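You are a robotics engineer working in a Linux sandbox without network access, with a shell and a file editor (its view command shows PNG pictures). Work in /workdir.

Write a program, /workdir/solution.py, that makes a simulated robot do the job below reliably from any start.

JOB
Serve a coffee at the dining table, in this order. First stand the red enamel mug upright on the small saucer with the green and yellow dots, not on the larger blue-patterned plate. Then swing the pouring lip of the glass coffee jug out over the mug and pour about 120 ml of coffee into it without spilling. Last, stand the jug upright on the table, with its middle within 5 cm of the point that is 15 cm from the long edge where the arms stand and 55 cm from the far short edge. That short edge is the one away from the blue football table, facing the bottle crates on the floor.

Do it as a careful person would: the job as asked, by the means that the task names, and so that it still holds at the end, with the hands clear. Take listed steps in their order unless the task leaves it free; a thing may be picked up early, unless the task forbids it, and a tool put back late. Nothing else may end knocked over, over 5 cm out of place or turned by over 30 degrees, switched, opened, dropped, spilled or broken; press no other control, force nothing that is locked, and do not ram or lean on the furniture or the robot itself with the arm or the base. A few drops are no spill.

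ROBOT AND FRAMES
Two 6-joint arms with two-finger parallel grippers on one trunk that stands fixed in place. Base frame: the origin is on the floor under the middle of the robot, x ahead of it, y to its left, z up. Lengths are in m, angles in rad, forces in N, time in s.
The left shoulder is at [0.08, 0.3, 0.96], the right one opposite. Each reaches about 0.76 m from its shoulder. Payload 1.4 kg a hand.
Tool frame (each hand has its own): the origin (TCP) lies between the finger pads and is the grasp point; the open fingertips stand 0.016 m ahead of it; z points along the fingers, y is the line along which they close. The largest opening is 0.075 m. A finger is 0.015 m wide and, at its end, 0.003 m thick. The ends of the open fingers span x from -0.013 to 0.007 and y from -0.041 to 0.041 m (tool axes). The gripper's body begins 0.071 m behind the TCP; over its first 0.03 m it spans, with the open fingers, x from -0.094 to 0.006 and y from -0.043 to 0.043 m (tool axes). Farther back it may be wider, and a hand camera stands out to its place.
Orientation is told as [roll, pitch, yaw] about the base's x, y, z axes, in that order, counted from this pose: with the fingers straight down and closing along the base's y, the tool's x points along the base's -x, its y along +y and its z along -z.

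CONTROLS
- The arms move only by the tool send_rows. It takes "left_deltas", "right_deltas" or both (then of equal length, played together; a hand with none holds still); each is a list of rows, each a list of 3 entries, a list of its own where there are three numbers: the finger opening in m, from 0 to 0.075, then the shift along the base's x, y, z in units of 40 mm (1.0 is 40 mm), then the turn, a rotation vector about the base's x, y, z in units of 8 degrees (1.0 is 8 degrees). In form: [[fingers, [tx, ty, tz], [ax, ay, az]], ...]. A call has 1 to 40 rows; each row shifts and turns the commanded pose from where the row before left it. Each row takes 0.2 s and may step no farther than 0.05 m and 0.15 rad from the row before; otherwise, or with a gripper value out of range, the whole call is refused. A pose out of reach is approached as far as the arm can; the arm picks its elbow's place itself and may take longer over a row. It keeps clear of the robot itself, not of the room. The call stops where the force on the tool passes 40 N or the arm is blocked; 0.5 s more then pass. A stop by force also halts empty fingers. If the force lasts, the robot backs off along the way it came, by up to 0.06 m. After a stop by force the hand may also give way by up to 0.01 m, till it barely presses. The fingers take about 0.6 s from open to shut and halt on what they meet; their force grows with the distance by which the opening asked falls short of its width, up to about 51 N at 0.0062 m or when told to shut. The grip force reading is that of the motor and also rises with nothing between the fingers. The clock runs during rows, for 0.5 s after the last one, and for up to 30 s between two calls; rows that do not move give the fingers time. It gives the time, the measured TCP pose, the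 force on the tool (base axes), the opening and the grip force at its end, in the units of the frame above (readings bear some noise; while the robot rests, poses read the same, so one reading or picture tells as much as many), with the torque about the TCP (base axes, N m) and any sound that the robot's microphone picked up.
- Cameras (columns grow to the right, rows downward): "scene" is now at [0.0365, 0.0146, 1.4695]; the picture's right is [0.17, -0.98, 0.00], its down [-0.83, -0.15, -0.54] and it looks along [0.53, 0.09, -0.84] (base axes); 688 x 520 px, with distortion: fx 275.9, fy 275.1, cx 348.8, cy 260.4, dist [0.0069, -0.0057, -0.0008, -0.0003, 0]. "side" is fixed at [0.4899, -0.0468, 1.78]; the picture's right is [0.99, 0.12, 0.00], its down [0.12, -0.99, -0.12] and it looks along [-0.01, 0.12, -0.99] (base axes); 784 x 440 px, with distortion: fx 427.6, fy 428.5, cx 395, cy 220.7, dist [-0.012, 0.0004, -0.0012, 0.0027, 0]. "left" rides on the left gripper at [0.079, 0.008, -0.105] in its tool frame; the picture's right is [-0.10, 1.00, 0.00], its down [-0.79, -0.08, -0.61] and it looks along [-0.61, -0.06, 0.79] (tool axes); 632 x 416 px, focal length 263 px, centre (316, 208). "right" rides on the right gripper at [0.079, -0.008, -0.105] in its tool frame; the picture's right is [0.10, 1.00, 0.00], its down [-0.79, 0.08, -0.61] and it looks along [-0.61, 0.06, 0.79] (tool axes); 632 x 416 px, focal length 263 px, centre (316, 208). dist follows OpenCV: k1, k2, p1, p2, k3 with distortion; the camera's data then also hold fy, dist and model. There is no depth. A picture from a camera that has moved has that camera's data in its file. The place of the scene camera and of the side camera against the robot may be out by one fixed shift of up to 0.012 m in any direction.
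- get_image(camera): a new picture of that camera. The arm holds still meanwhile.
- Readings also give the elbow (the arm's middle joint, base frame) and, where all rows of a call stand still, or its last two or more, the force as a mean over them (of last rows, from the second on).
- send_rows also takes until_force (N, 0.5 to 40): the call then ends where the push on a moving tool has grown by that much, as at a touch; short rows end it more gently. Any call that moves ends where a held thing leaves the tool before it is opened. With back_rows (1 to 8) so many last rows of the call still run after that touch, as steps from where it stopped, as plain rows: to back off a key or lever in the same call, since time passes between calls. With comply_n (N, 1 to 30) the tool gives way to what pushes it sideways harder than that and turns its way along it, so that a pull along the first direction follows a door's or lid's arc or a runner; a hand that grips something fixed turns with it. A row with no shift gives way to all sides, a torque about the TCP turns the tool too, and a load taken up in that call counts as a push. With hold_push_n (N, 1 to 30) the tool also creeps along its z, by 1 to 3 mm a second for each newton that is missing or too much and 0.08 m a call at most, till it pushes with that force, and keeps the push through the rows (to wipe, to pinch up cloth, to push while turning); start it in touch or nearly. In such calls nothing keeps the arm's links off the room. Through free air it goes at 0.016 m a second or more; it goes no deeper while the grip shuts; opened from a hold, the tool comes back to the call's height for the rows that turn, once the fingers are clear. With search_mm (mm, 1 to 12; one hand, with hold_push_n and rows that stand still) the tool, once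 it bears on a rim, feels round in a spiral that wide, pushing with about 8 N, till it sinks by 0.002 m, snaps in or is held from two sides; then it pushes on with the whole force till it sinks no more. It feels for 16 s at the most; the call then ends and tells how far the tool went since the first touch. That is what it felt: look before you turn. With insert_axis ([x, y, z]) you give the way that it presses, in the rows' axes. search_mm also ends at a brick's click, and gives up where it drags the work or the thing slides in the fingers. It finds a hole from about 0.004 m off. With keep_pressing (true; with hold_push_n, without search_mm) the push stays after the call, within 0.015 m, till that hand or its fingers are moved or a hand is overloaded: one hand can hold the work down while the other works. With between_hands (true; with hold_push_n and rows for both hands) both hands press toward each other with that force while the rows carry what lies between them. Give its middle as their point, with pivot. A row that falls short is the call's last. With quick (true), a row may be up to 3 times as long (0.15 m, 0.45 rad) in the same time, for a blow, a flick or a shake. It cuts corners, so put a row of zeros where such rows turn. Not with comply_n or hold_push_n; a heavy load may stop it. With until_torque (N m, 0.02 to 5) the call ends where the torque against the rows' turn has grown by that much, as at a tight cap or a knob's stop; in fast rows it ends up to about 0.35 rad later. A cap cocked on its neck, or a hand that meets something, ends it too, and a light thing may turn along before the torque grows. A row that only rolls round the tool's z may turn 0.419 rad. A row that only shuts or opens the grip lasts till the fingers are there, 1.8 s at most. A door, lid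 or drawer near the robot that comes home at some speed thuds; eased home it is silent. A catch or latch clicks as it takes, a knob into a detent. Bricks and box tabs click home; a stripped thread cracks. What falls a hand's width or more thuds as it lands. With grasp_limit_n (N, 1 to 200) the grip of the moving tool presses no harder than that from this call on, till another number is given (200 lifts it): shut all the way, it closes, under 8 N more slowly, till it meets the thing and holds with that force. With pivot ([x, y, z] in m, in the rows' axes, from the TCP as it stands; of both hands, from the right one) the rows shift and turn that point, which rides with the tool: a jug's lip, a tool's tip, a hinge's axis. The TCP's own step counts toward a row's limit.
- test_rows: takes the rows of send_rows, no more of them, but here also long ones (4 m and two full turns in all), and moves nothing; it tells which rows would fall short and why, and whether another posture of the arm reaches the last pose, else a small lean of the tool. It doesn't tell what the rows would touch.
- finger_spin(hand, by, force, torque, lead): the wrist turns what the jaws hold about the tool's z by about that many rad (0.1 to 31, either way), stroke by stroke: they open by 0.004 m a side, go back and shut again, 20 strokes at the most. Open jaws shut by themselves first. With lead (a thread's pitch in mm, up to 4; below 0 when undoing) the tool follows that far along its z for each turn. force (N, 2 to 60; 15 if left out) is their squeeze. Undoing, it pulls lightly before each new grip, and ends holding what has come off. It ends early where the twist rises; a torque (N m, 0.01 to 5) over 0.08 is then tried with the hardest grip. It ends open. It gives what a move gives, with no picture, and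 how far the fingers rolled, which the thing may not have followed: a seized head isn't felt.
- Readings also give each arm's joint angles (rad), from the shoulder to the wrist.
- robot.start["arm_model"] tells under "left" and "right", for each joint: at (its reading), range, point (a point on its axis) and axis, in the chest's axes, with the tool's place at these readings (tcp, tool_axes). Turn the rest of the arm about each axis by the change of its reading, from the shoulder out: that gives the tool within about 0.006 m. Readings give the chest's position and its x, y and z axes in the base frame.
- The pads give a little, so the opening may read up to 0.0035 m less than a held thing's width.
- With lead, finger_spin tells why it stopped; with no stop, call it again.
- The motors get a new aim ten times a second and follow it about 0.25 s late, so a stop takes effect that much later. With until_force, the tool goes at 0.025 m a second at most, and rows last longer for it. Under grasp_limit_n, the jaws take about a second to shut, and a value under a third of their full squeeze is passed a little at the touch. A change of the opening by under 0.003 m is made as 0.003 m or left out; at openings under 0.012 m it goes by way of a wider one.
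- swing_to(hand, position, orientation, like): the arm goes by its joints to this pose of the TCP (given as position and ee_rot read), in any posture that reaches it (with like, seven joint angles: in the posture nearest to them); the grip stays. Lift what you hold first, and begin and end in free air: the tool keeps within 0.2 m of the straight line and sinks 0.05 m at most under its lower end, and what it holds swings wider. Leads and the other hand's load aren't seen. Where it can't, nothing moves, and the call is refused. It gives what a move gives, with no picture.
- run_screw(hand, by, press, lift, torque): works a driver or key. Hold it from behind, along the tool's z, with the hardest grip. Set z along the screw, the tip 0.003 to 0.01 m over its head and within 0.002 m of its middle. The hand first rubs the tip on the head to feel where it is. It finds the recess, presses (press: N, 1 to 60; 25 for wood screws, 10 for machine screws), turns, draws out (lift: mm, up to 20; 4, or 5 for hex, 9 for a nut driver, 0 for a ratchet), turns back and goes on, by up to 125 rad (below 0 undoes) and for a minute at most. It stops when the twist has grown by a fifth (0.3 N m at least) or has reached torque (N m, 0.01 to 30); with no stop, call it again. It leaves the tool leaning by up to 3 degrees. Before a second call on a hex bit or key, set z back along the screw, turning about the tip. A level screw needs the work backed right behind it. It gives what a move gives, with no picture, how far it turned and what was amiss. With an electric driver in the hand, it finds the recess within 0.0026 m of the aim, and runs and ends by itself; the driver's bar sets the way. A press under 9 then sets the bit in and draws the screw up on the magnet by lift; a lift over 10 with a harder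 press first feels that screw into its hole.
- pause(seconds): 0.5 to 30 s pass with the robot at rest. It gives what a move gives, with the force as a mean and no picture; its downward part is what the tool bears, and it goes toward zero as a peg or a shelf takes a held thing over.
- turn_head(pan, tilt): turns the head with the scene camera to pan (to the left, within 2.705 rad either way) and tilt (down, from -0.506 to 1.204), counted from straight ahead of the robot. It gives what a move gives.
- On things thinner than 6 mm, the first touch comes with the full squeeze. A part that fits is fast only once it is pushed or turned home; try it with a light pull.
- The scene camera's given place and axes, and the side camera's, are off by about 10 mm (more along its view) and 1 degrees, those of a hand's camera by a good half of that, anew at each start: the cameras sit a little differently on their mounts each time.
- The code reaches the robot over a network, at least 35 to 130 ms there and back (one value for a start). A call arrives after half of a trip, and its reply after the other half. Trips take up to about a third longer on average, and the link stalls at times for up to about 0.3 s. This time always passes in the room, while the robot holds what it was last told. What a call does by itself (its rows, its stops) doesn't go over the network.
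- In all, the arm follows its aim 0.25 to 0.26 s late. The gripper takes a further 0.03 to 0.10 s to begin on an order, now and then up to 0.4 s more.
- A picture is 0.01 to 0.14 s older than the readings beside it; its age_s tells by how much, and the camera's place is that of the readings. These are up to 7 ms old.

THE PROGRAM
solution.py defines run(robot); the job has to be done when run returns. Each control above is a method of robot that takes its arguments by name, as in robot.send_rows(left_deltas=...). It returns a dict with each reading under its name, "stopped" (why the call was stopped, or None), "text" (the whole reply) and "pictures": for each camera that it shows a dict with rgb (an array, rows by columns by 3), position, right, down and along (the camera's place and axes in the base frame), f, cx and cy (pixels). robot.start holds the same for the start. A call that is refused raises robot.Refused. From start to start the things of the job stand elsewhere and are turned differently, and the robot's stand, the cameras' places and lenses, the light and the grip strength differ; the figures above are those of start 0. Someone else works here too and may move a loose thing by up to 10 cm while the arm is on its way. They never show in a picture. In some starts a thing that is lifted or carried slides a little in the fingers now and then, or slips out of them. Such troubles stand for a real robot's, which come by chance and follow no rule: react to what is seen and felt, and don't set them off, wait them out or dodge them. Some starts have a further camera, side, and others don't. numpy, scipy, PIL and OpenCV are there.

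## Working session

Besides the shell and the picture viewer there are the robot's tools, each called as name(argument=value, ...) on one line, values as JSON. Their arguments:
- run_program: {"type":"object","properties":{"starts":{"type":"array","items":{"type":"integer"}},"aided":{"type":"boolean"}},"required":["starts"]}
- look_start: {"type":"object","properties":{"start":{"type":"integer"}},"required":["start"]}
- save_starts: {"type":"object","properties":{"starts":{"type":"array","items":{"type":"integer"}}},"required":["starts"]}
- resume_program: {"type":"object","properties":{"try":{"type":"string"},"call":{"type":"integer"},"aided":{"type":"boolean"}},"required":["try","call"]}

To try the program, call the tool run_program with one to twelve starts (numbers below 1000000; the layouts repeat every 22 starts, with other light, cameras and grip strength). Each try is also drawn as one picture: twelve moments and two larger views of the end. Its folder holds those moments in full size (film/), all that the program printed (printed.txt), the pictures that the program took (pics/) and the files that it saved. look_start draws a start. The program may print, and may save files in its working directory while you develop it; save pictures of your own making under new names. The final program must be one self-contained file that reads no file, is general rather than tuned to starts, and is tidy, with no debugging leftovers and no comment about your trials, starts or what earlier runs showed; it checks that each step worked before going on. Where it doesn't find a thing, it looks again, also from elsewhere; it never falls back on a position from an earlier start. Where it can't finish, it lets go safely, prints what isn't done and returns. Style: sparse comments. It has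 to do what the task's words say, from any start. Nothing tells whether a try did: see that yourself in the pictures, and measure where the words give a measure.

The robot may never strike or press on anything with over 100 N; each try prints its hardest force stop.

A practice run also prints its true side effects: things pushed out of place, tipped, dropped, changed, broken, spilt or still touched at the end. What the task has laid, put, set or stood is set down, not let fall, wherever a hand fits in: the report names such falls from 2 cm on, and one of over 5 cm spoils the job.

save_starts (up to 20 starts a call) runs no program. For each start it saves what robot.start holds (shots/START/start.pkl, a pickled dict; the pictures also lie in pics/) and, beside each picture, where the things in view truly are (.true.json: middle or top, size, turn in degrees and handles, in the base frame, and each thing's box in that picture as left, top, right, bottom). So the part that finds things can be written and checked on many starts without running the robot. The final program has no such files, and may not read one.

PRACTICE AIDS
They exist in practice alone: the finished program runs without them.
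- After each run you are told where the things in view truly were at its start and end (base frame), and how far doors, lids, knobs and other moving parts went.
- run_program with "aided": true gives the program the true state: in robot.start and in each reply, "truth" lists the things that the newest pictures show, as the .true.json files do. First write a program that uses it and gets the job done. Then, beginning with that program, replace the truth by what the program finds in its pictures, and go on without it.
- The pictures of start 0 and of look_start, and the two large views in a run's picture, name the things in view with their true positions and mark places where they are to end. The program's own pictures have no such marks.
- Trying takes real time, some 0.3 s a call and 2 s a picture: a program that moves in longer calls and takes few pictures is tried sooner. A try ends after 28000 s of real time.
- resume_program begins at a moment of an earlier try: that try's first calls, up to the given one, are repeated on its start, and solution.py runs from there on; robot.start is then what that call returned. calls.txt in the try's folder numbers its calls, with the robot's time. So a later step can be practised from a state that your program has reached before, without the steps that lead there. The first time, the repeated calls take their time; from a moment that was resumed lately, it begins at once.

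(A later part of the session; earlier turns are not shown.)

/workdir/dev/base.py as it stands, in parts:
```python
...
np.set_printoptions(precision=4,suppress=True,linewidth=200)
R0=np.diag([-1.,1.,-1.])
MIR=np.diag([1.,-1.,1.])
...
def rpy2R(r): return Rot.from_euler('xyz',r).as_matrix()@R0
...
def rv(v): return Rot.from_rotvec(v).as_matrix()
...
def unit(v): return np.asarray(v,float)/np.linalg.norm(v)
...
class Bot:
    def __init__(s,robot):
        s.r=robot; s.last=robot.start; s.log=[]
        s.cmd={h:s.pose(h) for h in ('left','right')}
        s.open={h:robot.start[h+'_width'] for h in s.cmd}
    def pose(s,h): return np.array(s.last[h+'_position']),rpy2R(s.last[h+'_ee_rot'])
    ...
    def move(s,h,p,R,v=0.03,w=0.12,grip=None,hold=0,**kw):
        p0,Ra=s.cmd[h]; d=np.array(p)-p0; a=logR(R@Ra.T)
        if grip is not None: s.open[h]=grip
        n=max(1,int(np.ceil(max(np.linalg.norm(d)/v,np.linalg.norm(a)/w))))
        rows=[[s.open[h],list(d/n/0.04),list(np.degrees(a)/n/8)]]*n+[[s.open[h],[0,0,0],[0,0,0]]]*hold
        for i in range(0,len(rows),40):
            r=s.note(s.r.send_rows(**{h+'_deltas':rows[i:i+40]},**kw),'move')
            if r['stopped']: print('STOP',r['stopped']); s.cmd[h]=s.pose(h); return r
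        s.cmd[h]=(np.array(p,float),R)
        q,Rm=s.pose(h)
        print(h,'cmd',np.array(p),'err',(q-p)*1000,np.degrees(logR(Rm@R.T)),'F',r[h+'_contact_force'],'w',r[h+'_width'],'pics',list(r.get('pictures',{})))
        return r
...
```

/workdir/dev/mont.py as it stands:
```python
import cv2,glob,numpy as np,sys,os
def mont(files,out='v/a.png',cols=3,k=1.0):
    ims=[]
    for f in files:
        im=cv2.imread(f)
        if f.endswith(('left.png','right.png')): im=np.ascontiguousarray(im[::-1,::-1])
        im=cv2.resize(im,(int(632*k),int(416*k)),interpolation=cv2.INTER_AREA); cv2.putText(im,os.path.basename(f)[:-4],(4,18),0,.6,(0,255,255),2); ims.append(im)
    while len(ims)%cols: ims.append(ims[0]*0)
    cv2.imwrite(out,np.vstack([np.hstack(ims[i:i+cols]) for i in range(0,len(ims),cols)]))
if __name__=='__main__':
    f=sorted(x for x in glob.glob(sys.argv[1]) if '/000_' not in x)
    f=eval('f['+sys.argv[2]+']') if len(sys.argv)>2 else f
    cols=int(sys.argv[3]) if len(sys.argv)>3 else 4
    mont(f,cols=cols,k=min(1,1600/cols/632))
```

run_program(starts=[0,2,3], aided=true)

```text
start 0: the program ran to its end; ended at 27 s after 23 calls; force stops 0; side effects: none; picture: runs/005_start0/film.png
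truly, at the start (base frame, m): enamel mug middle [0.479, 0.267, 0.799], turned -42.0 degrees; painted saucer middle [0.509, 0.034, 0.772], turned -30.0 degrees; coffee jug middle [0.663, -0.167, 0.812], turned -56.0 degrees; dining table top [0.813, 0.177, 0.76], turned 45.0 degrees; green chilli sauce bottle middle [0.558, 0.388, 0.837], turned -45.0 degrees; citronella candle middle [0.495, 0.495, 0.802], turned 45.0 degrees; blue-rimmed glass middle [0.251, 0.491, 0.818], turned 55.0 degrees; palm basket middle [0.721, 0.226, 0.796], turned 45.0 degrees; tostada middle [0.721, 0.225, 0.783], turned -135.0 degrees; tostada middle [0.72, 0.225, 0.779], turned 45.0 degrees; tostada middle [0.72, 0.226, 0.771], turned -99.0 degrees
truly, at the end (base frame, m): enamel mug middle [0.479, 0.267, 0.799], turned -42.0 degrees; painted saucer middle [0.509, 0.034, 0.772], turned -30.0 degrees; coffee jug middle [0.663, -0.167, 0.812], turned -56.0 degrees; dining table top [0.813, 0.177, 0.76], turned 45.0 degrees; green chilli sauce bottle middle [0.558, 0.388, 0.837], turned -45.0 degrees; blue-rimmed glass middle [0.251, 0.491, 0.818], turned 55.0 degrees; citronella candle middle [0.495, 0.495, 0.802], turned 45.0 degrees; four-six domino middle [0.882, -0.284, 0.765], turned -169.0 degrees; palm basket middle [0.721, 0.226, 0.796], turned 45.0 degrees; tostada middle [0.721, 0.225, 0.783], turned -135.0 degrees; tostada middle [0.72, 0.225, 0.779], turned 45.0 degrees; tostada middle [0.72, 0.226, 0.771], turned -99.0 degrees; six-six domino middle [0.931, -0.221, 0.765], turned -124.0 degrees
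left cmd [0.3775 0.2994 0.956 ] err [ 2.1  0.4 -6. ] [-0.0511  0.688   0.0002] F [0.0, -0.5, -2.4] w 0.075 pics []
left cmd [0.21 0.47 0.97] err [-0.6 -1.7 -0.4] [-0.0118  0.7688  0.1692] F [1.6, 1.8, -0.4] w 0.075 pics []
right cmd [ 0.3786 -0.3001  0.9546] err [-1.6 -0.4 -3.5] [0.     0.6875 0.    ] F [0.1, 0.8, -2.0] w 0.075 pics []
right cmd [ 0.21 -0.47  0.97] err [ 2.2 -1.5 -0.7] [-0.0057  0.5268  0.0757] F [2.8, -2.0, 0.3] w 0.075 pics []
left cmd [0.36 0.3  0.99] err [-3.6  1.8 -0.4] [-0.6042  0.399   0.2169] F [-4.6, 0.8, -3.0] w 0.075 pics []
right cmd [ 0.36 -0.3   0.99] err [-2.5 -1.6 -2.5] [ 0.2746  0.2858 -0.2025] F [-1.3, -1.4, -0.7] w 0.075 pics []
left cmd [0.4061 0.2647 0.9433] err [-0.9165  0.0845  3.4095] [-0.3877 -0.2641 -0.0726] F [-0.4, 0.0, 2.3] w 0.075 pics []
left cmd [0.4426 0.0641 0.9463] err [-0.2647 -0.4596  1.9095] [-0.1484 -0.2531  0.5061] F [-4.9, 2.5, -1.4] w 0.035 pics []
left cmd [0.36 0.3  0.99] err [ 3.3  1.3 -3.1] [0.3832 0.0573 0.1183] F [-2.3, -1.2, -2.8] w 0.035 pics []
right cmd [ 0.5668 -0.18    0.9648] err [-0.1933 -1.2726  3.2237] [ 0.1631 -0.5102 -0.2071] F [-7.7, -2.2, -2.8] w 0.075 pics []
right cmd [ 0.5234 -0.1896  0.925 ] err [-0.1692 -0.3948 -2.9526] [-0.1518  0.6885 -0.005 ] F [4.0, 0.9, 0.2] w 0.035 pics []

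start 2: the program crashed; ended at 0 s after 1 calls; force stops 0; side effects: none; picture: runs/005_start2/film.png
truly, at the start (base frame, m): enamel mug middle [0.516, 0.253, 0.799], turned -177.0 degrees; painted saucer middle [0.576, -0.089, 0.772], turned -133.0 degrees; coffee jug middle [0.666, -0.274, 0.812], turned -89.0 degrees; dining table top [0.85, -0.15, 0.76], turned 0.0 degrees; four-six domino middle [0.573, -0.525, 0.765], turned 146.0 degrees; blue-rimmed glass middle [0.675, 0.47, 0.818], turned 10.0 degrees; six-six domino middle [0.652, -0.514, 0.765], turned -169.0 degrees; blank-one domino middle [0.578, -0.606, 0.765], turned -111.0 degrees; one-three domino middle [0.66, -0.598, 0.765], turned 95.0 degrees; blank-two domino middle [0.735, -0.518, 0.765], turned 143.0 degrees; one-two domino middle [0.586, -0.686, 0.765], turned 72.0 degrees
truly, at the end (base frame, m): enamel mug middle [0.516, 0.253, 0.799], turned -177.0 degrees; painted saucer middle [0.576, -0.089, 0.772], turned -133.0 degrees; coffee jug middle [0.666, -0.274, 0.812], turned -89.0 degrees; dining table top [0.85, -0.15, 0.76], turned 0.0 degrees; four-six domino middle [0.573, -0.525, 0.765], turned 146.0 degrees; blue-rimmed glass middle [0.675, 0.47, 0.818], turned 10.0 degrees; six-six domino middle [0.652, -0.514, 0.765], turned -169.0 degrees; blank-one domino middle [0.578, -0.606, 0.765], turned -111.0 degrees; one-three domino middle [0.66, -0.598, 0.765], turned 95.0 degrees; blank-two domino middle [0.735, -0.518, 0.765], turned 143.0 degrees; one-two domino middle [0.586, -0.686, 0.765], turned 72.0 degrees
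Traceback (most recent call last):
  File "solution.py", line 77, in run
    p,R=b.cmd[h]; b.move(h,p+[-0.02,0,0.07],R)
                  ~~~~~~^^^^^^^^^^^^^^^^^^^^^^
  File "solution.py", line 53, in move
    r=s.note(s.r.send_rows(**{h+'_deltas':rows[i:i+40]},**kw),'move')
             ~~~~~~~~~~~~~^^^^^^^^^^^^^^^^^^^^^^^^^^^^^^^^^^^
Refused: 0.0751 is not a number from 0 to 0.075

start 3: the program crashed; ended at 0 s after 1 calls; force stops 0; side effects: none; picture: runs/005_start3/film.png
truly, at the start (base frame, m): enamel mug middle [0.653, 0.267, 0.799], turned 140.0 degrees; painted saucer middle [0.543, -0.04, 0.772], turned 166.0 degrees; coffee jug middle [0.5, -0.261, 0.812], turned -151.0 degrees; dining table top [0.85, -0.15, 0.76], turned 0.0 degrees; four-six domino middle [0.573, -0.525, 0.765], turned 146.0 degrees; blue-rimmed glass middle [0.675, 0.47, 0.818], turned 10.0 degrees; six-six domino middle [0.652, -0.514, 0.765], turned -169.0 degrees; blank-one domino middle [0.578, -0.606, 0.765], turned -111.0 degrees; one-three domino middle [0.66, -0.598, 0.765], turned 95.0 degrees; blank-two domino middle [0.735, -0.518, 0.765], turned 143.0 degrees; one-two domino middle [0.586, -0.686, 0.765], turned 72.0 degrees
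truly, at the end (base frame, m): enamel mug middle [0.653, 0.267, 0.799], turned 140.0 degrees; painted saucer middle [0.543, -0.04, 0.772], turned 166.0 degrees; coffee jug middle [0.5, -0.261, 0.812], turned -151.0 degrees; dining table top [0.85, -0.15, 0.76], turned 0.0 degrees; four-six domino middle [0.573, -0.525, 0.765], turned 146.0 degrees; blue-rimmed glass middle [0.675, 0.47, 0.818], turned 10.0 degrees; six-six domino middle [0.652, -0.514, 0.765], turned -169.0 degrees; blank-one domino middle [0.578, -0.606, 0.765], turned -111.0 degrees; one-three domino middle [0.66, -0.598, 0.765], turned 95.0 degrees; blank-two domino middle [0.735, -0.518, 0.765], turned 143.0 degrees; one-two domino middle [0.586, -0.686, 0.765], turned 72.0 degrees
Traceback (most recent call last):
  File "solution.py", line 77, in run
    p,R=b.cmd[h]; b.move(h,p+[-0.02,0,0.07],R)
                  ~~~~~~^^^^^^^^^^^^^^^^^^^^^^
  File "solution.py", line 53, in move
    r=s.note(s.r.send_rows(**{h+'_deltas':rows[i:i+40]},**kw),'move')
             ~~~~~~~~~~~~~^^^^^^^^^^^^^^^^^^^^^^^^^^^^^^^^^^^
Refused: 0.0751 is not a number from 0 to 0.075
```

```bash
cd /workdir; sed -i "s/s.open={h:robot.start\[h+'_width'\] for h in s.cmd}/s.open={h:min(0.075,max(0,robot.start[h+'_width'])) for h in s.cmd}/; s/^        print(h,'cmd'/        if VERB: print(h,'cmd'/; s/^R0=np.diag/VERB=False\nR0=np.diag/" dev/base.py; cat dev/base.py dev/e3.py > solution.py; python3 dev/mont.py 'runs/005_start0/pics/*.png' : 3
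```

```text
(no output)
```

View /workdir/v/a.png

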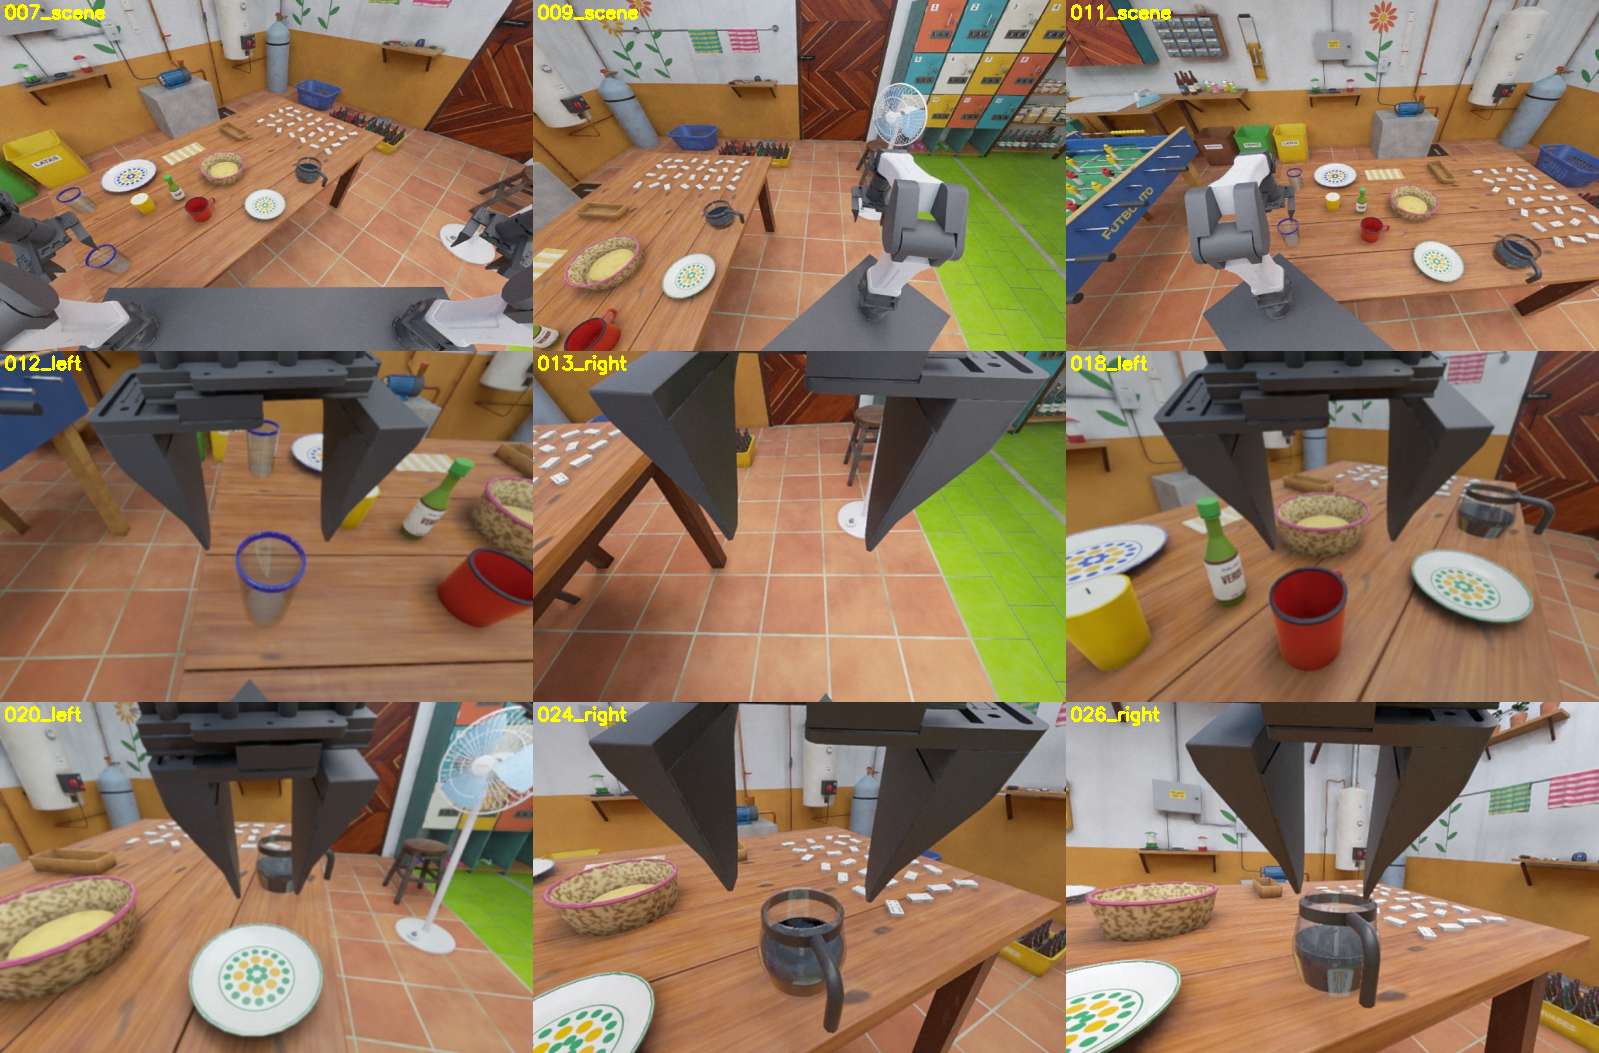

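run_program(starts=[2,3,4,5,6,9,10,11,13,17,19,20], aided=true)

```text
start 2: the program ran to its end; ended at 29 s after 23 calls; force stops 0; side effects: none; picture: runs/006_start2/film.png
truly, at the start (base frame, m): enamel mug middle [0.516, 0.253, 0.799], turned -177.0 degrees; painted saucer middle [0.576, -0.089, 0.772], turned -133.0 degrees; coffee jug middle [0.666, -0.274, 0.812], turned -89.0 degrees; dining table top [0.85, -0.15, 0.76], turned 0.0 degrees; four-six domino middle [0.573, -0.525, 0.765], turned 146.0 degrees; blue-rimmed glass middle [0.675, 0.47, 0.818], turned 10.0 degrees; six-six domino middle [0.652, -0.514, 0.765], turned -169.0 degrees; blank-one domino middle [0.578, -0.606, 0.765], turned -111.0 degrees; one-three domino middle [0.66, -0.598, 0.765], turned 95.0 degrees; blank-two domino middle [0.735, -0.518, 0.765], turned 143.0 degrees; one-two domino middle [0.586, -0.686, 0.765], turned 72.0 degrees
truly, at the end (base frame, m): enamel mug middle [0.516, 0.253, 0.799], turned -177.0 degrees; painted saucer middle [0.576, -0.089, 0.772], turned -133.0 degrees; coffee jug middle [0.666, -0.274, 0.812], turned -89.0 degrees; dining table top [0.85, -0.15, 0.76], turned 0.0 degrees; four-six domino middle [0.573, -0.525, 0.765], turned 146.0 degrees; six-six domino middle [0.652, -0.514, 0.765], turned -169.0 degrees; blank-two domino middle [0.735, -0.518, 0.765], turned 143.0 degrees; blank-one domino middle [0.578, -0.606, 0.765], turned -111.0 degrees; one-three domino middle [0.66, -0.598, 0.765], turned 95.0 degrees; three-three domino middle [0.814, -0.517, 0.765], turned 149.0 degrees; blue-rimmed glass middle [0.675, 0.47, 0.818], turned 10.0 degrees; three-four domino middle [0.736, -0.6, 0.765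], turned 100.0 degrees; one-two domino middle [0.586, -0.686, 0.765], turned 72.0 degrees

start 3: the program ran to its end; ended at 28 s after 23 calls; force stops 0; side effects: none; picture: runs/006_start3/film.png
truly, at the start (base frame, m): enamel mug middle [0.653, 0.267, 0.799], turned 140.0 degrees; painted saucer middle [0.543, -0.04, 0.772], turned 166.0 degrees; coffee jug middle [0.5, -0.261, 0.812], turned -151.0 degrees; dining table top [0.85, -0.15, 0.76], turned 0.0 degrees; four-six domino middle [0.573, -0.525, 0.765], turned 146.0 degrees; blue-rimmed glass middle [0.675, 0.47, 0.818], turned 10.0 degrees; six-six domino middle [0.652, -0.514, 0.765], turned -169.0 degrees; blank-one domino middle [0.578, -0.606, 0.765], turned -111.0 degrees; one-three domino middle [0.66, -0.598, 0.765], turned 95.0 degrees; blank-two domino middle [0.735, -0.518, 0.765], turned 143.0 degrees; one-two domino middle [0.586, -0.686, 0.765], turned 72.0 degrees
truly, at the end (base frame, m): enamel mug middle [0.653, 0.267, 0.799], turned 140.0 degrees; painted saucer middle [0.543, -0.04, 0.772], turned 166.0 degrees; coffee jug middle [0.5, -0.261, 0.812], turned -151.0 degrees; dining table top [0.85, -0.15, 0.76], turned 0.0 degrees; four-six domino middle [0.573, -0.525, 0.765], turned 146.0 degrees; blue-rimmed glass middle [0.675, 0.47, 0.818], turned 10.0 degrees; six-six domino middle [0.652, -0.514, 0.765], turned -169.0 degrees; blank-one domino middle [0.578, -0.606, 0.765], turned -111.0 degrees

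start 4: the program ran to its end; ended at 27 s after 23 calls; force stops 0; side effects: none; picture: runs/006_start4/film.png
truly, at the start (base frame, m): enamel mug middle [0.631, 0.414, 0.799], turned -62.0 degrees; painted saucer middle [0.533, 0.186, 0.772], turned -159.0 degrees; coffee jug middle [0.682, -0.104, 0.812], turned 77.0 degrees; dining table top [0.85, 0.0, 0.76], turned 0.0 degrees; four-six domino middle [0.573, -0.375, 0.765], turned 146.0 degrees; blank-one domino middle [0.578, -0.456, 0.765], turned -111.0 degrees; six-six domino middle [0.652, -0.364, 0.765], turned -169.0 degrees; one-two domino middle [0.586, -0.536, 0.765], turned 72.0 degrees; blank-two domino middle [0.735, -0.368, 0.765], turned 143.0 degrees; two-five domino middle [0.663, -0.533, 0.765], turned 116.0 degrees; two-six domino middle [0.575, -0.618, 0.765], turned 58.0 degrees; three-four domino middle [0.736, -0.45, 0.765], turned 100.0 degrees; blue-rimmed glass middle [0.675, 0.62, 0.818], turned 10.0 degrees; three-three domino middle [0.814, -0.367, 0.765], turned 149.0 degrees; two-two domino middle [0.666, -0.627, 0.765], turned -17.0 degrees
truly, at the end (base frame, m): enamel mug middle [0.631, 0.414, 0.799], turned -62.0 degrees; painted saucer middle [0.533, 0.186, 0.772], turned -159.0 degrees; coffee jug middle [0.682, -0.104, 0.812], turned 77.0 degrees; dining table top [0.85, 0.0, 0.76], turned 0.0 degrees; four-six domino middle [0.573, -0.375, 0.765], turned 146.0 degrees; six-six domino middle [0.652, -0.364, 0.765], turned -169.0 degrees; blank-two domino middle [0.735, -0.368, 0.765], turned 143.0 degrees; blank-one domino middle [0.578, -0.456, 0.765], turned -111.0 degrees; one-three domino middle [0.66, -0.448, 0.765], turned 95.0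 degrees; palm basket middle [0.773, 0.1, 0.796], turned 0.0 degrees; tostada middle [0.773, 0.1, 0.783], turned 180.0 degrees; three-three domino middle [0.814, -0.367, 0.765], turned 149.0 degrees; three-four domino middle [0.736, -0.45, 0.765], turned 100.0 degrees; two-five domino middle [0.663, -0.533, 0.765], turned 116.0 degrees; one-four domino middle [0.815, -0.449, 0.765], turned 102.0 degrees; blank-blank domino middle [0.902, -0.356, 0.765], turned 126.0 degrees

start 5: the program ran to its end; ended at 26 s after 23 calls; force stops 0; side effects: none; picture: runs/006_start5/film.png
truly, at the start (base frame, m): enamel mug middle [0.539, 0.303, 0.799], turned -49.0 degrees; painted saucer middle [0.556, 0.112, 0.772], turned -117.0 degrees; coffee jug middle [0.627, -0.161, 0.812], turned 55.0 degrees; dining table top [0.9, -0.05, 0.76], turned 0.0 degrees; blank-one domino middle [0.628, -0.506, 0.765], turned -111.0 degrees; six-six domino middle [0.702, -0.414, 0.765], turned -169.0 degrees; one-three domino middle [0.71, -0.498, 0.765], turned 95.0 degrees; one-two domino middle [0.636, -0.586, 0.765], turned 72.0 degrees; blank-two domino middle [0.785, -0.418, 0.765], turned 143.0 degrees; blue-rimmed glass middle [0.725, 0.57, 0.818], turned 10.0 degrees; two-five domino middle [0.713, -0.583, 0.765], turned 116.0 degrees; two-six domino middle [0.625, -0.668, 0.765], turned 58.0 degrees
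truly, at the end (base frame, m): enamel mug middle [0.539, 0.303, 0.799], turned -49.0 degrees; painted saucer middle [0.556, 0.112, 0.772], turned -117.0 degrees; coffee jug middle [0.627, -0.161, 0.812], turned 55.0 degrees; dining table top [0.9, -0.05, 0.76], turned 0.0 degrees; four-six domino middle [0.623, -0.425, 0.765], turned 146.0 degrees; six-six domino middle [0.702, -0.414, 0.765], turned -169.0 degrees; blank-one domino middle [0.628, -0.506, 0.765], turned -111.0 degrees; palm basket middle [0.777, 0.05, 0.796], turned 0.0 degrees; tostada middle [0.777, 0.05, 0.783], turned 180.0 degrees; tostada middle [0.777, 0.05, 0.779], turned 0.0 degrees; tostada middle [0.777, 0.05, 0.775], turned 36.0 degrees; blank-two domino middle [0.785, -0.418, 0.765], turned 143.0 degrees; tostada middle [0.777, 0.05, 0.771], turned -144.0 degrees; tostada middle [0.777, 0.05, 0.767], turned 144.0 degrees; one-three domino middle [0.71, -0.498, 0.765], turned 95.0 degrees; one-two domino middle [0.636, -0.586, 0.765], turned 72.0 degrees

start 6: the program ran to its end; ended at 27 s after 23 calls; force stops 0; side effects: none; picture: runs/006_start6/film.png
truly, at the start (base frame, m): enamel mug middle [0.62, 0.31, 0.799], turned 22.0 degrees; painted saucer middle [0.525, 0.087, 0.772], turned 150.0 degrees; coffee jug middle [0.556, -0.18, 0.812], turned 146.0 degrees; dining table top [0.85, -0.1, 0.76], turned 0.0 degrees; four-six domino middle [0.573, -0.475, 0.765], turned 146.0 degrees; six-six domino middle [0.652, -0.464, 0.765], turned -169.0 degrees; blank-one domino middle [0.578, -0.556, 0.765], turned -111.0 degrees; blue-rimmed glass middle [0.675, 0.52, 0.818], turned 10.0 degrees; one-three domino middle [0.66, -0.548, 0.765], turned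 95.0 degrees; blank-two domino middle [0.735, -0.468, 0.765], turned 143.0 degrees; one-two domino middle [0.586, -0.636, 0.765], turned 72.0 degrees; three-four domino middle [0.736, -0.55, 0.765], turned 100.0 degrees; two-five domino middle [0.663, -0.633, 0.765], turned 116.0 degrees
truly, at the end (base frame, m): enamel mug middle [0.62, 0.31, 0.799], turned 22.0 degrees; painted saucer middle [0.525, 0.087, 0.772], turned 150.0 degrees; coffee jug middle [0.556, -0.18, 0.812], turned 146.0 degrees; dining table top [0.85, -0.1, 0.76], turned 0.0 degrees; four-six domino middle [0.573, -0.475, 0.765], turned 146.0 degrees; six-six domino middle [0.652, -0.464, 0.765], turned -169.0 degrees; blank-one domino middle [0.578, -0.556, 0.765], turned -111.0 degrees; blue-rimmed glass middle [0.675, 0.52, 0.818], turned 10.0 degrees; blank-two domino middle [0.735, -0.468, 0.765], turned 143.0 degrees; one-three domino middle [0.66, -0.548, 0.765], turned 95.0 degrees

start 9: the program ran to its end; ended at 27 s after 23 calls; force stops 0; side effects: none; picture: runs/006_start9/film.png
truly, at the start (base frame, m): enamel mug middle [0.576, 0.41, 0.799], turned 51.0 degrees; painted saucer middle [0.564, 0.112, 0.772], turned 138.0 degrees; coffee jug middle [0.668, -0.151, 0.812], turned 46.0 degrees; dining table top [0.9, 0.05, 0.76], turned 0.0 degrees; four-six domino middle [0.623, -0.325, 0.765], turned 146.0 degrees; blank-one domino middle [0.628, -0.406, 0.765], turned -111.0 degrees; one-two domino middle [0.636, -0.486, 0.765], turned 72.0 degrees; six-six domino middle [0.702, -0.314, 0.765], turned -169.0 degrees; one-three domino middle [0.71, -0.398, 0.765], turned 95.0 degrees; two-six domino middle [0.625, -0.568, 0.765], turned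 58.0 degrees; two-five domino middle [0.713, -0.483, 0.765], turned 116.0 degrees; blank-two domino middle [0.785, -0.318, 0.765], turned 143.0 degrees; three-four domino middle [0.786, -0.4, 0.765], turned 100.0 degrees; two-two domino middle [0.716, -0.577, 0.765], turned -17.0 degrees; blank-three domino middle [0.785, -0.477, 0.765], turned 155.0 degrees
truly, at the end (base frame, m): enamel mug middle [0.576, 0.41, 0.799], turned 51.0 degrees; painted saucer middle [0.564, 0.112, 0.772], turned 138.0 degrees; coffee jug middle [0.668, -0.151, 0.812], turned 46.0 degrees; dining table top [0.9, 0.05, 0.76], turned 0.0 degrees; four-six domino middle [0.623, -0.325, 0.765], turned 146.0 degrees; six-six domino middle [0.702, -0.314, 0.765], turned -169.0 degrees; blank-one domino middle [0.628, -0.406, 0.765], turned -111.0 degrees; one-three domino middle [0.71, -0.398, 0.765], turned 95.0 degrees; blank-two domino middle [0.785, -0.318, 0.765], turned 143.0 degrees; one-two domino middle [0.636, -0.486, 0.765], turned 72.0 degrees; three-four domino middle [0.786, -0.4, 0.765], turned 100.0 degrees; two-five domino middle [0.713, -0.483, 0.765], turned 116.0 degrees; three-three domino middle [0.864, -0.317, 0.765], turned 149.0 degrees; blank-three domino middle [0.785, -0.477, 0.765], turned 155.0 degrees; two-six domino middle [0.625, -0.568, 0.765], turned 58.0 degrees; one-four domino middle [0.865, -0.399, 0.765], turned 102.0 degrees

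start 10: the program ran to its end; ended at 26 s after 23 calls; force stops 0; side effects: none; picture: runs/006_start10/film.png
truly, at the start (base frame, m): enamel mug middle [0.643, 0.286, 0.799], turned -29.0 degrees; painted saucer middle [0.544, 0.082, 0.772], turned 98.0 degrees; coffee jug middle [0.593, -0.212, 0.812], turned 74.0 degrees; four-six domino middle [0.623, -0.525, 0.765], turned 146.0 degrees; blue-rimmed glass middle [0.725, 0.47, 0.818], turned 10.0 degrees; six-six domino middle [0.702, -0.514, 0.765], turned -169.0 degrees; blank-one domino middle [0.628, -0.606, 0.765], turned -111.0 degrees; one-three domino middle [0.71, -0.598, 0.765], turned 95.0 degrees
truly, at the end (base frame, m): enamel mug middle [0.643, 0.286, 0.799], turned -29.0 degrees; painted saucer middle [0.544, 0.082, 0.772], turned 98.0 degrees; coffee jug middle [0.593, -0.212, 0.812], turned 74.0 degrees; four-six domino middle [0.623, -0.525, 0.765], turned 146.0 degrees; six-six domino middle [0.702, -0.514, 0.765], turned -169.0 degrees; blue-rimmed glass middle [0.725, 0.47, 0.818], turned 10.0 degrees; blank-one domino middle [0.628, -0.606, 0.765], turned -111.0 degrees

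start 11: the program ran to its end; ended at 27 s after 23 calls; force stops 0; side effects: none; picture: runs/006_start11/film.png
truly, at the start (base frame, m): enamel mug middle [0.478, 0.275, 0.799], turned -18.0 degrees; painted saucer middle [0.426, 0.092, 0.772], turned -125.0 degrees; coffee jug middle [0.622, -0.169, 0.812], turned 140.0 degrees; dining table top [0.742, 0.177, 0.76], turned 45.0 degrees; green chilli sauce bottle middle [0.558, 0.361, 0.837], turned -45.0 degrees; citronella candle middle [0.424, 0.495, 0.802], turned 45.0 degrees; blue-rimmed glass middle [0.18, 0.491, 0.818], turned 55.0 degrees; palm basket middle [0.721, 0.199, 0.796], turned 45.0 degrees; tostada middle [0.721, 0.198, 0.783], turned -135.0 degrees; tostada middle [0.72, 0.198, 0.779], turned 45.0 degrees; tostada middle [0.72, 0.199, 0.771], turned -99.0 degrees; four-six domino middle [0.812, -0.284, 0.765], turned -169.0 degrees; painted plate middle [0.622, 0.651, 0.772], turned 120.0 degrees
truly, at the end (base frame, m): enamel mug middle [0.478, 0.275, 0.799], turned -18.0 degrees; painted saucer middle [0.426, 0.092, 0.772], turned -125.0 degrees; coffee jug middle [0.622, -0.169, 0.812], turned 140.0 degrees; dining table top [0.742, 0.177, 0.76], turned 45.0 degrees; green chilli sauce bottle middle [0.558, 0.361, 0.837], turned -45.0 degrees; citronella candle middle [0.424, 0.495, 0.802], turned 45.0 degrees; blue-rimmed glass middle [0.18, 0.491, 0.818], turned 55.0 degrees; four-six domino middle [0.812, -0.284, 0.765], turned -169.0 degrees; six-six domino middle [0.86, -0.221, 0.765], turned -124.0 degrees; palm basket middle [0.721, 0.199, 0.796], turned 45.0 degrees; tostada middle [0.721, 0.198, 0.783], turned -135.0 degrees; tostada middle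 [0.72, 0.198, 0.779], turned 45.0 degrees; tostada middle [0.72, 0.199, 0.771], turned -99.0 degrees; blank-one domino middle [0.872, -0.338, 0.765], turned -66.0 degrees

start 13: the program ran to its end; ended at 26 s after 23 calls; force stops 0; side effects: none; picture: runs/006_start13/film.png
truly, at the start (base frame, m): enamel mug middle [0.509, 0.337, 0.799], turned 127.0 degrees; painted saucer middle [0.53, -0.01, 0.772], turned -85.0 degrees; coffee jug middle [0.525, -0.331, 0.812], turned 30.0 degrees; dining table top [0.85, -0.2, 0.76], turned 0.0 degrees; four-six domino middle [0.573, -0.575, 0.765], turned 146.0 degrees; blue-rimmed glass middle [0.675, 0.42, 0.818], turned 10.0 degrees; six-six domino middle [0.652, -0.564, 0.765], turned -169.0 degrees; blank-one domino middle [0.578, -0.656, 0.765], turned -111.0 degrees; blank-two domino middle [0.735, -0.568, 0.765], turned 143.0 degrees; one-three domino middle [0.66, -0.648, 0.765], turned 95.0 degrees
truly, at the end (base frame, m): enamel mug middle [0.509, 0.337, 0.799], turned 127.0 degrees; painted saucer middle [0.53, -0.01, 0.772], turned -85.0 degrees; coffee jug middle [0.525, -0.331, 0.812], turned 30.0 degrees; dining table top [0.85, -0.2, 0.76], turned 0.0 degrees; four-six domino middle [0.573, -0.575, 0.765], turned 146.0 degrees; blue-rimmed glass middle [0.675, 0.42, 0.818], turned 10.0 degrees; six-six domino middle [0.652, -0.564, 0.765], turned -169.0 degrees; blank-one domino middle [0.578, -0.656, 0.765], turned -111.0 degrees

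start 17: the program ran to its end; ended at 28 s after 23 calls; force stops 0; side effects: none; picture: runs/006_start17/film.png
truly, at the start (base frame, m): enamel mug middle [0.6, 0.158, 0.799], turned -132.0 degrees; painted saucer middle [0.527, -0.032, 0.772], turned -119.0 degrees; coffee jug middle [0.501, -0.272, 0.812], turned 103.0 degrees; dining table top [0.85, -0.2, 0.76], turned 0.0 degrees; blue-rimmed glass middle [0.675, 0.42, 0.818], turned 10.0 degrees; four-six domino middle [0.573, -0.575, 0.765], turned 146.0 degrees; six-six domino middle [0.652, -0.564, 0.765], turned -169.0 degrees; green chilli sauce bottle middle [0.747, 0.13, 0.837], turned -90.0 degrees; blank-one domino middle [0.578, -0.656, 0.765], turned -111.0 degrees; palm basket middle [0.747, -0.1, 0.796], turned 0.0 degrees; tostada middle [0.747, -0.1, 0.783], turned 180.0 degrees; tostada middle [0.747, -0.1, 0.779], turned 0.0 degrees; tostada middle [0.747, -0.1, 0.771], turned -144.0 degrees; blank-two domino middle [0.735, -0.568, 0.765], turned 143.0 degrees; one-three domino middle [0.66, -0.648, 0.765], turned 95.0 degrees
truly, at the end (base frame, m): enamel mug middle [0.6, 0.158, 0.799], turned -132.0 degrees; painted saucer middle [0.527, -0.032, 0.772], turned -119.0 degrees; coffee jug middle [0.501, -0.272, 0.812], turned 103.0 degrees; dining table top [0.85, -0.2, 0.76], turned 0.0 degrees; blue-rimmed glass middle [0.675, 0.42, 0.818], turned 10.0 degrees; four-six domino middle [0.573, -0.575, 0.765], turned 146.0 degrees; six-six domino middle [0.652, -0.564, 0.765], turned -169.0 degrees; palm basket middle [0.747, -0.1, 0.796], turned 0.0 degrees; tostada middle [0.747, -0.1, 0.783], turned 180.0 degrees; tostada middle [0.747, -0.1, 0.779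], turned 0.0 degrees; tostada middle [0.747, -0.1, 0.771], turned -144.0 degrees

start 19: the program ran to its end; ended at 29 s after 23 calls; force stops 0; side effects: none; picture: runs/006_start19/film.png
truly, at the start (base frame, m): enamel mug middle [0.585, 0.147, 0.799], turned -97.0 degrees; painted saucer middle [0.459, -0.161, 0.772], turned -123.0 degrees; coffee jug middle [0.57, -0.466, 0.812], turned -3.0 degrees; dining table top [0.8, -0.35, 0.76], turned 0.0 degrees; blue-rimmed glass middle [0.625, 0.27, 0.818], turned 10.0 degrees; palm basket middle [0.8, -0.195, 0.796], turned 0.0 degrees; tostada middle [0.8, -0.195, 0.783], turned -180.0 degrees
truly, at the end (base frame, m): enamel mug middle [0.585, 0.147, 0.799], turned -97.0 degrees; painted saucer middle [0.459, -0.161, 0.772], turned -123.0 degrees; coffee jug middle [0.57, -0.466, 0.812], turned -3.0 degrees; dining table top [0.8, -0.35, 0.76], turned 0.0 degrees; blue-rimmed glass middle [0.625, 0.27, 0.818], turned 10.0 degrees; four-six domino middle [0.523, -0.725, 0.765], turned 146.0 degrees; six-six domino middle [0.602, -0.714, 0.765], turned -169.0 degrees; blank-two domino middle [0.685, -0.718, 0.765], turned 143.0 degrees; blank-one domino middle [0.528, -0.806, 0.765], turned -111.0 degrees; palm basket middle [0.8, -0.195, 0.796], turned 0.0 degrees; tostada middle [0.8, -0.195, 0.783], turned -180.0 degrees; one-three domino middle [0.61, -0.798, 0.765], turned 95.0 degrees

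start 20: the program ran to its end; ended at 28 s after 23 calls; force stops 0; side effects: none; picture: runs/006_start20/film.png
truly, at the start (base frame, m): enamel mug middle [0.522, -0.006, 0.799], turned -1.0 degrees; painted saucer middle [0.486, -0.161, 0.772], turned 69.0 degrees; coffee jug middle [0.467, -0.447, 0.812], turned 173.0 degrees; dining table top [0.8, -0.2, 0.76], turned 0.0 degrees; blue-rimmed glass middle [0.625, 0.42, 0.818], turned 10.0 degrees; four-six domino middle [0.523, -0.575, 0.765], turned 146.0 degrees; six-six domino middle [0.602, -0.564, 0.765], turned -169.0 degrees; blank-one domino middle [0.528, -0.656, 0.765], turned -111.0 degrees; blank-two domino middle [0.685, -0.568, 0.765], turned 143.0 degrees; citronella candle middle [0.8, 0.25, 0.802], turned 0.0 degrees; palm basket middle [0.8, -0.239, 0.796], turned 0.0 degrees; tostada middle [0.8, -0.239, 0.783], turned -180.0 degrees; one-three domino middle [0.61, -0.648, 0.765], turned 95.0 degrees
truly, at the end (base frame, m): enamel mug middle [0.522, -0.006, 0.799], turned -1.0 degrees; painted saucer middle [0.486, -0.161, 0.772], turned 69.0 degrees; coffee jug middle [0.467, -0.447, 0.812], turned 173.0 degrees; four-six domino middle [0.523, -0.575, 0.765], turned 146.0 degrees; blue-rimmed glass middle [0.625, 0.42, 0.818], turned 10.0 degrees; six-six domino middle [0.602, -0.564, 0.765], turned -169.0 degrees; blank-one domino middle [0.528, -0.656, 0.765], turned -111.0 degrees; one-three domino middle [0.61, -0.648, 0.765], turned 95.0 degrees; blank-two domino middle [0.685, -0.568, 0.765], turned 143.0 degrees; one-two domino middle [0.536, -0.736, 0.765], turned 72.0 degrees
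```

```bash
cd /workdir; python3 - <<'E'
import json
L=json.load(open('dev/layouts.json')); L['10']['dining table']=dict(top=[0.9,-0.15,0.76],yaw=0); json.dump(L,open('dev/layouts.json','w'))
E
cat > dev/data.py <<'E'
import pickle,glob,json,numpy as np,re
LAY=json.load(open('/workdir/dev/layouts.json'))
def load(run):
    """list of (camera, picture dict, last readings, truth)"""
    s=int(re.search(r'start(\d+)',run).group(1)); out=[]; last=None
    for tag,r in pickle.load(open(run+'/log.pkl','rb')):
        if 'left_position' in r: last=r
        if tag=='pic':
            for c,p in r['pictures'].items(): out.append((c,p,last,{t['name']:t for t in r.get('truth',[])}))
    return s,out
RUNS=['/workdir/runs/005_start0']+sorted(glob.glob('/workdir/runs/006_*'),key=lambda x:int(x.split('start')[1]))
E
python3 - <<'E'
import sys; sys.path.insert(0,'dev')
from base import *; from data import *
from scipy.optimize import least_squares
log=pickle.load(open('runs/005_start0/log.pkl','rb'))
print([ (t,list(r.keys())) for t,r in log if t=='pic'][0], [list(r.get('pictures',{})) for t,r in log if t==''])
d=pickle.load(open('shots/1/start.pkl','rb')); p=d['pictures']['right']; R=rpy2R(d['right_ee_rot'])
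C=R.T@np.array([p['right'],p['down'],p['along']]).T; print(C)
def proj(P,t): q=(np.array(P)-t)@C; return np.array([631,415])-(263*q[...,:2]/q[...,2:]+[316,208])
r=least_squares(lambda t:(proj([[0.004,0.039,0.016],[0.004,-0.039,0.016]],t)-[[250,229.5],[419,245]]).ravel(),[0.079,-0.008,-0.105]); t=r.x; print(t,r.fun, proj([0.004,0,0.016],t))
def back(uv,ax,val):
    u=np.array([631,415])-uv; ray=C@np.r_[(u-[316,208])/263,1]; return t+ray*(val-t[ax])/ray[ax]
for uv in [(253,229),(258,210),(259,170),(259,135)]: print('inner',back(np.array(uv),1,0.0375))
for uv in [(416,244),(412,224),(417,185),(425,135)]: print('inner',back(np.array(uv),1,-0.0375))
for uv in [(246,228),(221,192),(201,168)]: print('outer',back(np.array(uv),0,0.005))
for uv in [(423,243),(456,210),(469,201)]: print('outer',back(np.array(uv),0,0.005))
E
```

```text
('pic', ['stopped', 'text', 'taken', 'truth', 'pictures']) [[], [], []]
[[ 0.0974 -0.7868 -0.6095]
 [ 0.9952  0.0763  0.0605]
 [-0.0011 -0.6125  0.7904]]
[ 0.0678  0.0019 -0.0884] [-0.06    0.7203  0.0577 -0.6928] [332.8529 237.1266]
inner [0.0036 0.0375 0.0153]
inner [-0.0071  0.0375  0.0146]
inner [-0.0201  0.0375  0.0001]
inner [-0.0298  0.0375 -0.0129]
inner [ 0.0042 -0.0375  0.0156]
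inner [-0.0075 -0.0375  0.0167]
inner [-0.0203 -0.0375  0.003 ]
inner [-0.0341 -0.0375 -0.015 ]
outer [0.005  0.0399 0.0127]
outer [ 0.005   0.0445 -0.0118]
outer [ 0.005   0.0481 -0.0242]
outer [ 0.005  -0.0396  0.013 ]
outer [ 0.005  -0.0437 -0.0116]
outer [ 0.005  -0.0458 -0.0171]
```

```bash
cd /workdir; cat > dev/fing.py <<'E'
import sys; sys.path.insert(0,'dev')
from base import *; from data import *
from scipy.optimize import least_squares
from scipy.ndimage import map_coordinates
def nominal(h):
    s=1 if h=='left' else -1
    right=unit([-0.0977*s,0.9952,0]); along=np.array([-0.609,-0.0598*s,0.791]); along=unit(along-right*(along@right))
    return np.array([0.0793,0.0078*s,-0.1044]),np.array([right,np.cross(along,right),along]).T
def model(m,w):
    x1,x2,dy0,dy1,z1,dy2,zt=m
    segs=[((0.005,dy0,0.014),(0.005,dy1,z1),6,(0,-1,0)),((0.005,dy1,z1),(0.005,dy2,-0.03),5,(0,-1,0)),((0.005,0.0008,0.016),(0.005,0.0012,0.016),2,(0,0,-1))]
    if w>0.03: segs+=[((x1,0,zt),(x2,0,-0.025),10,(0,1,0))]
    if w>0.06: segs+=[((0.003,0,0.016),(x1,0,zt),3,(0,1,0))]
    P,T,I=[],[],[]
    for s in (1,-1):
        for a,b,n,i in segs:
            a,b=np.array(a),np.array(b); u=(np.arange(n)[:,None]+.5)/n
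            P.append((a+u*(b-a)+[0,w/2,0])*[1,s,1]); T.append(np.tile(unit(b-a)*[1,s,1],(n,1))); I.append(np.tile(np.array(i)*[1,s,1],(n,1)))
    return np.vstack(P),np.vstack(T),np.vstack(I)
def proj(P,h,c):
    t,C=NOM[h]; q=(P-t-c[:3])@(C@rv(c[3:])); return 263*q[...,:2]/q[...,2:]+[316,208]
NOM={h:nominal(h) for h in ('left','right')}
def normals(P,T,I,h,c):
    uv=proj(P,h,c); t=proj(P+1e-4*T,h,c)-uv; n=t[:,::-1]*[1,-1]/np.linalg.norm(t,axis=1)[:,None]
    return uv,n*-np.sign(((proj(P+1e-4*I,h,c)-uv)*n).sum(1))[:,None]
def samp(im,uv): return map_coordinates(im,[uv[...,1],uv[...,0]],order=1,mode='nearest')
def search(im,uv,n,r):
    o=np.arange(-r-1,r+1.01,.5); v=samp(im,uv[:,None]+o[None,:,None]*n[:,None]); g=v[:,4:]-v[:,:-4]; o=o[2:-2]
    k=np.clip(np.argmax(g,1),1,len(o)-2); i=np.arange(len(k)); a,b,c=g[i,k-1],g[i,k],g[i,k+1]
    return uv+n*(o[k]+.25*np.clip((a-c)/np.minimum(a-2*b+c,-1e-6),-1,1))[:,None],b
m=np.array([-0.0075,-0.041,0.0022,0.0065,-0.0115,0.012,0.016])
cams=[]
for run in RUNS:
    s,D=load(run)
    for h in ('left','right'):
        pics=[(cv2.GaussianBlur(p['rgb'][...,0].astype('f4'),(0,0),.7),r[h+'_width']) for c,p,r,t in D if c==h]
        P,T,I=model(m,pics[0][1]); uv,n=normals(P,T,I,h,np.zeros(6)); t,C=NOM[h]
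        g=np.stack(np.meshgrid(np.arange(-.026,.027,.0015),np.arange(-.026,.027,.0015),np.arange(-.04,.04,.003)),-1).reshape(-1,3)@C.T
        q=(P[None]-t-g[:,None])@C; u=263*q[...,:2]/q[...,2:]+[316,208]
        sc=sum(np.clip(samp(im,u+2.5*n)-samp(im,u-2.5*n),-40,40).mean(1) for im,w in pics[:2])
        cams.append([s,h,pics,np.r_[g[sc.argmax()],0,0,0],sc.max()])
for it,r in enumerate((4,3,2,2)):
    obs=[]
    for s,h,pics,c,_ in cams:
        o=[]
        for im,w in pics:
            uv,n=normals(*model(m,w),h,c); e,st=search(im,uv,n,r); o.append((w,e,n,np.clip((st-8)/20,0,1)))
        obs.append(o)
    def res(m,c,h,o): return np.r_[np.concatenate([wt*((proj(model(m,w)[0],h,c)-e)*n).sum(1) for w,e,n,wt in o])/.7,c[:3]/.008,c[3:]/.008]
    for _ in range(3):
        for cam,o in zip(cams,obs): cam[3]=least_squares(lambda c:res(m,c,cam[1],o),cam[3],loss='soft_l1',x_scale=.01).x
        if it: m=least_squares(lambda m:np.concatenate([res(m,cam[3],cam[1],o) for cam,o in zip(cams,obs)]),m,loss='soft_l1',x_scale=.01).x
    print(m)
for cam,o in zip(cams,obs): print(cam[0],cam[1],np.round(cam[3][:3]@NOM[cam[1]][1]*1000,1),np.round(np.degrees(cam[3][3:]),2),round(cam[4]),np.round(np.median(abs(res(m,cam[3],cam[1],o)))*.7,2))
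print(np.mean([c[3] for c in cams],0))
pickle.dump({(c[0],c[1]):c[3] for c in cams},open('dev/mounts.pkl','wb'))
E
time python3 dev/fing.py
```

```text
[-0.0075 -0.041   0.0022  0.0065 -0.0115  0.012   0.016 ]
[-0.0076 -0.0401  0.0029  0.0067 -0.0136  0.0126  0.0167]
[-0.0076 -0.0398  0.003   0.0067 -0.0129  0.0128  0.0164]
[-0.0076 -0.0395  0.003   0.0067 -0.0128  0.013   0.0162]
0 left [ 0.4  4.6 -1.9] [ 2.68  0.23 -0.6 ] 77 0.22
0 right [-0.3  3.7 17.9] [3.42 0.14 0.35] 69 0.25
2 left [-0.1  6.5  1.5] [3.51 0.03 0.86] 76 0.23
2 right [0.5 6.2 5.7] [ 2.85  0.13 -0.07] 77 0.25
3 left [-3.4  6.8  5.3] [ 2.44 -0.05  0.64] 80 0.24
3 right [ 0.9  8.9 10.8] [2.72 0.07 0.27] 75 0.24
4 left [-7.5 10.9  3.6] [ 3.25  0.16 -0.48] 76 0.2
4 right [-2.7 13.8  8. ] [ 2.57 -0.04 -0.33] 76 0.2
5 left [-0.5 11.6 -8. ] [ 2.49 -0.17 -0.27] 73 0.19
5 right [-2.4 12.3  3.4] [2.73 0.33 0.34] 76 0.25
6 left [3.4 6.7 0.7] [ 2.5   0.09 -0.06] 76 0.25
6 right [-1.2 10.4 -4.8] [ 3.17  0.15 -0.08] 79 0.19
9 left [-5.2 11.9  4.4] [ 3.21 -0.09 -1.28] 76 0.21
9 right [2.9 5.3 0.5] [ 2.91 -0.03  0.13] 68 0.23
10 left [ 2.   9.4 -9. ] [ 4.14 -0.37 -0.27] 80 0.2
10 right [-2.3  9.1  2.7] [ 3.13 -0.06  0.24] 76 0.26
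11 left [ 5.6 12.7 -2.8] [ 2.49 -0.03  0.26] 79 0.25
11 right [-1.   9.9  0.4] [ 3.54 -0.08  0.57] 77 0.25
13 left [-3.5  8.2  3.7] [ 2.69 -0.06  0.02] 77 0.19
13 right [5.2 4.9 8.2] [ 2.91  0.82 -0.15] 77 0.22
17 left [-5.1  2.6 11.2] [ 2.67 -0.18 -0.36] 77 0.28
17 right [-1.2  4.   9.2] [3.11 0.05 0.43] 75 0.27
19 left [0.8 5.6 5.7] [ 3.28 -0.04 -0.9 ] 75 0.2
19 right [-3.2  5.4 12. ] [ 3.12  0.02 -0.03] 76 0.26
20 left [-1.   6.7 -1.7] [3.53 0.03 0.64] 76 0.2
20 right [-2.1  8.4  2. ] [3.14 0.25 0.37] 74 0.2
[-0.0083 -0.0007 -0.0022  0.0525  0.0009  0.0002]
real	0m24.015s
user	0m24.923s
sys	0m0.756s
```

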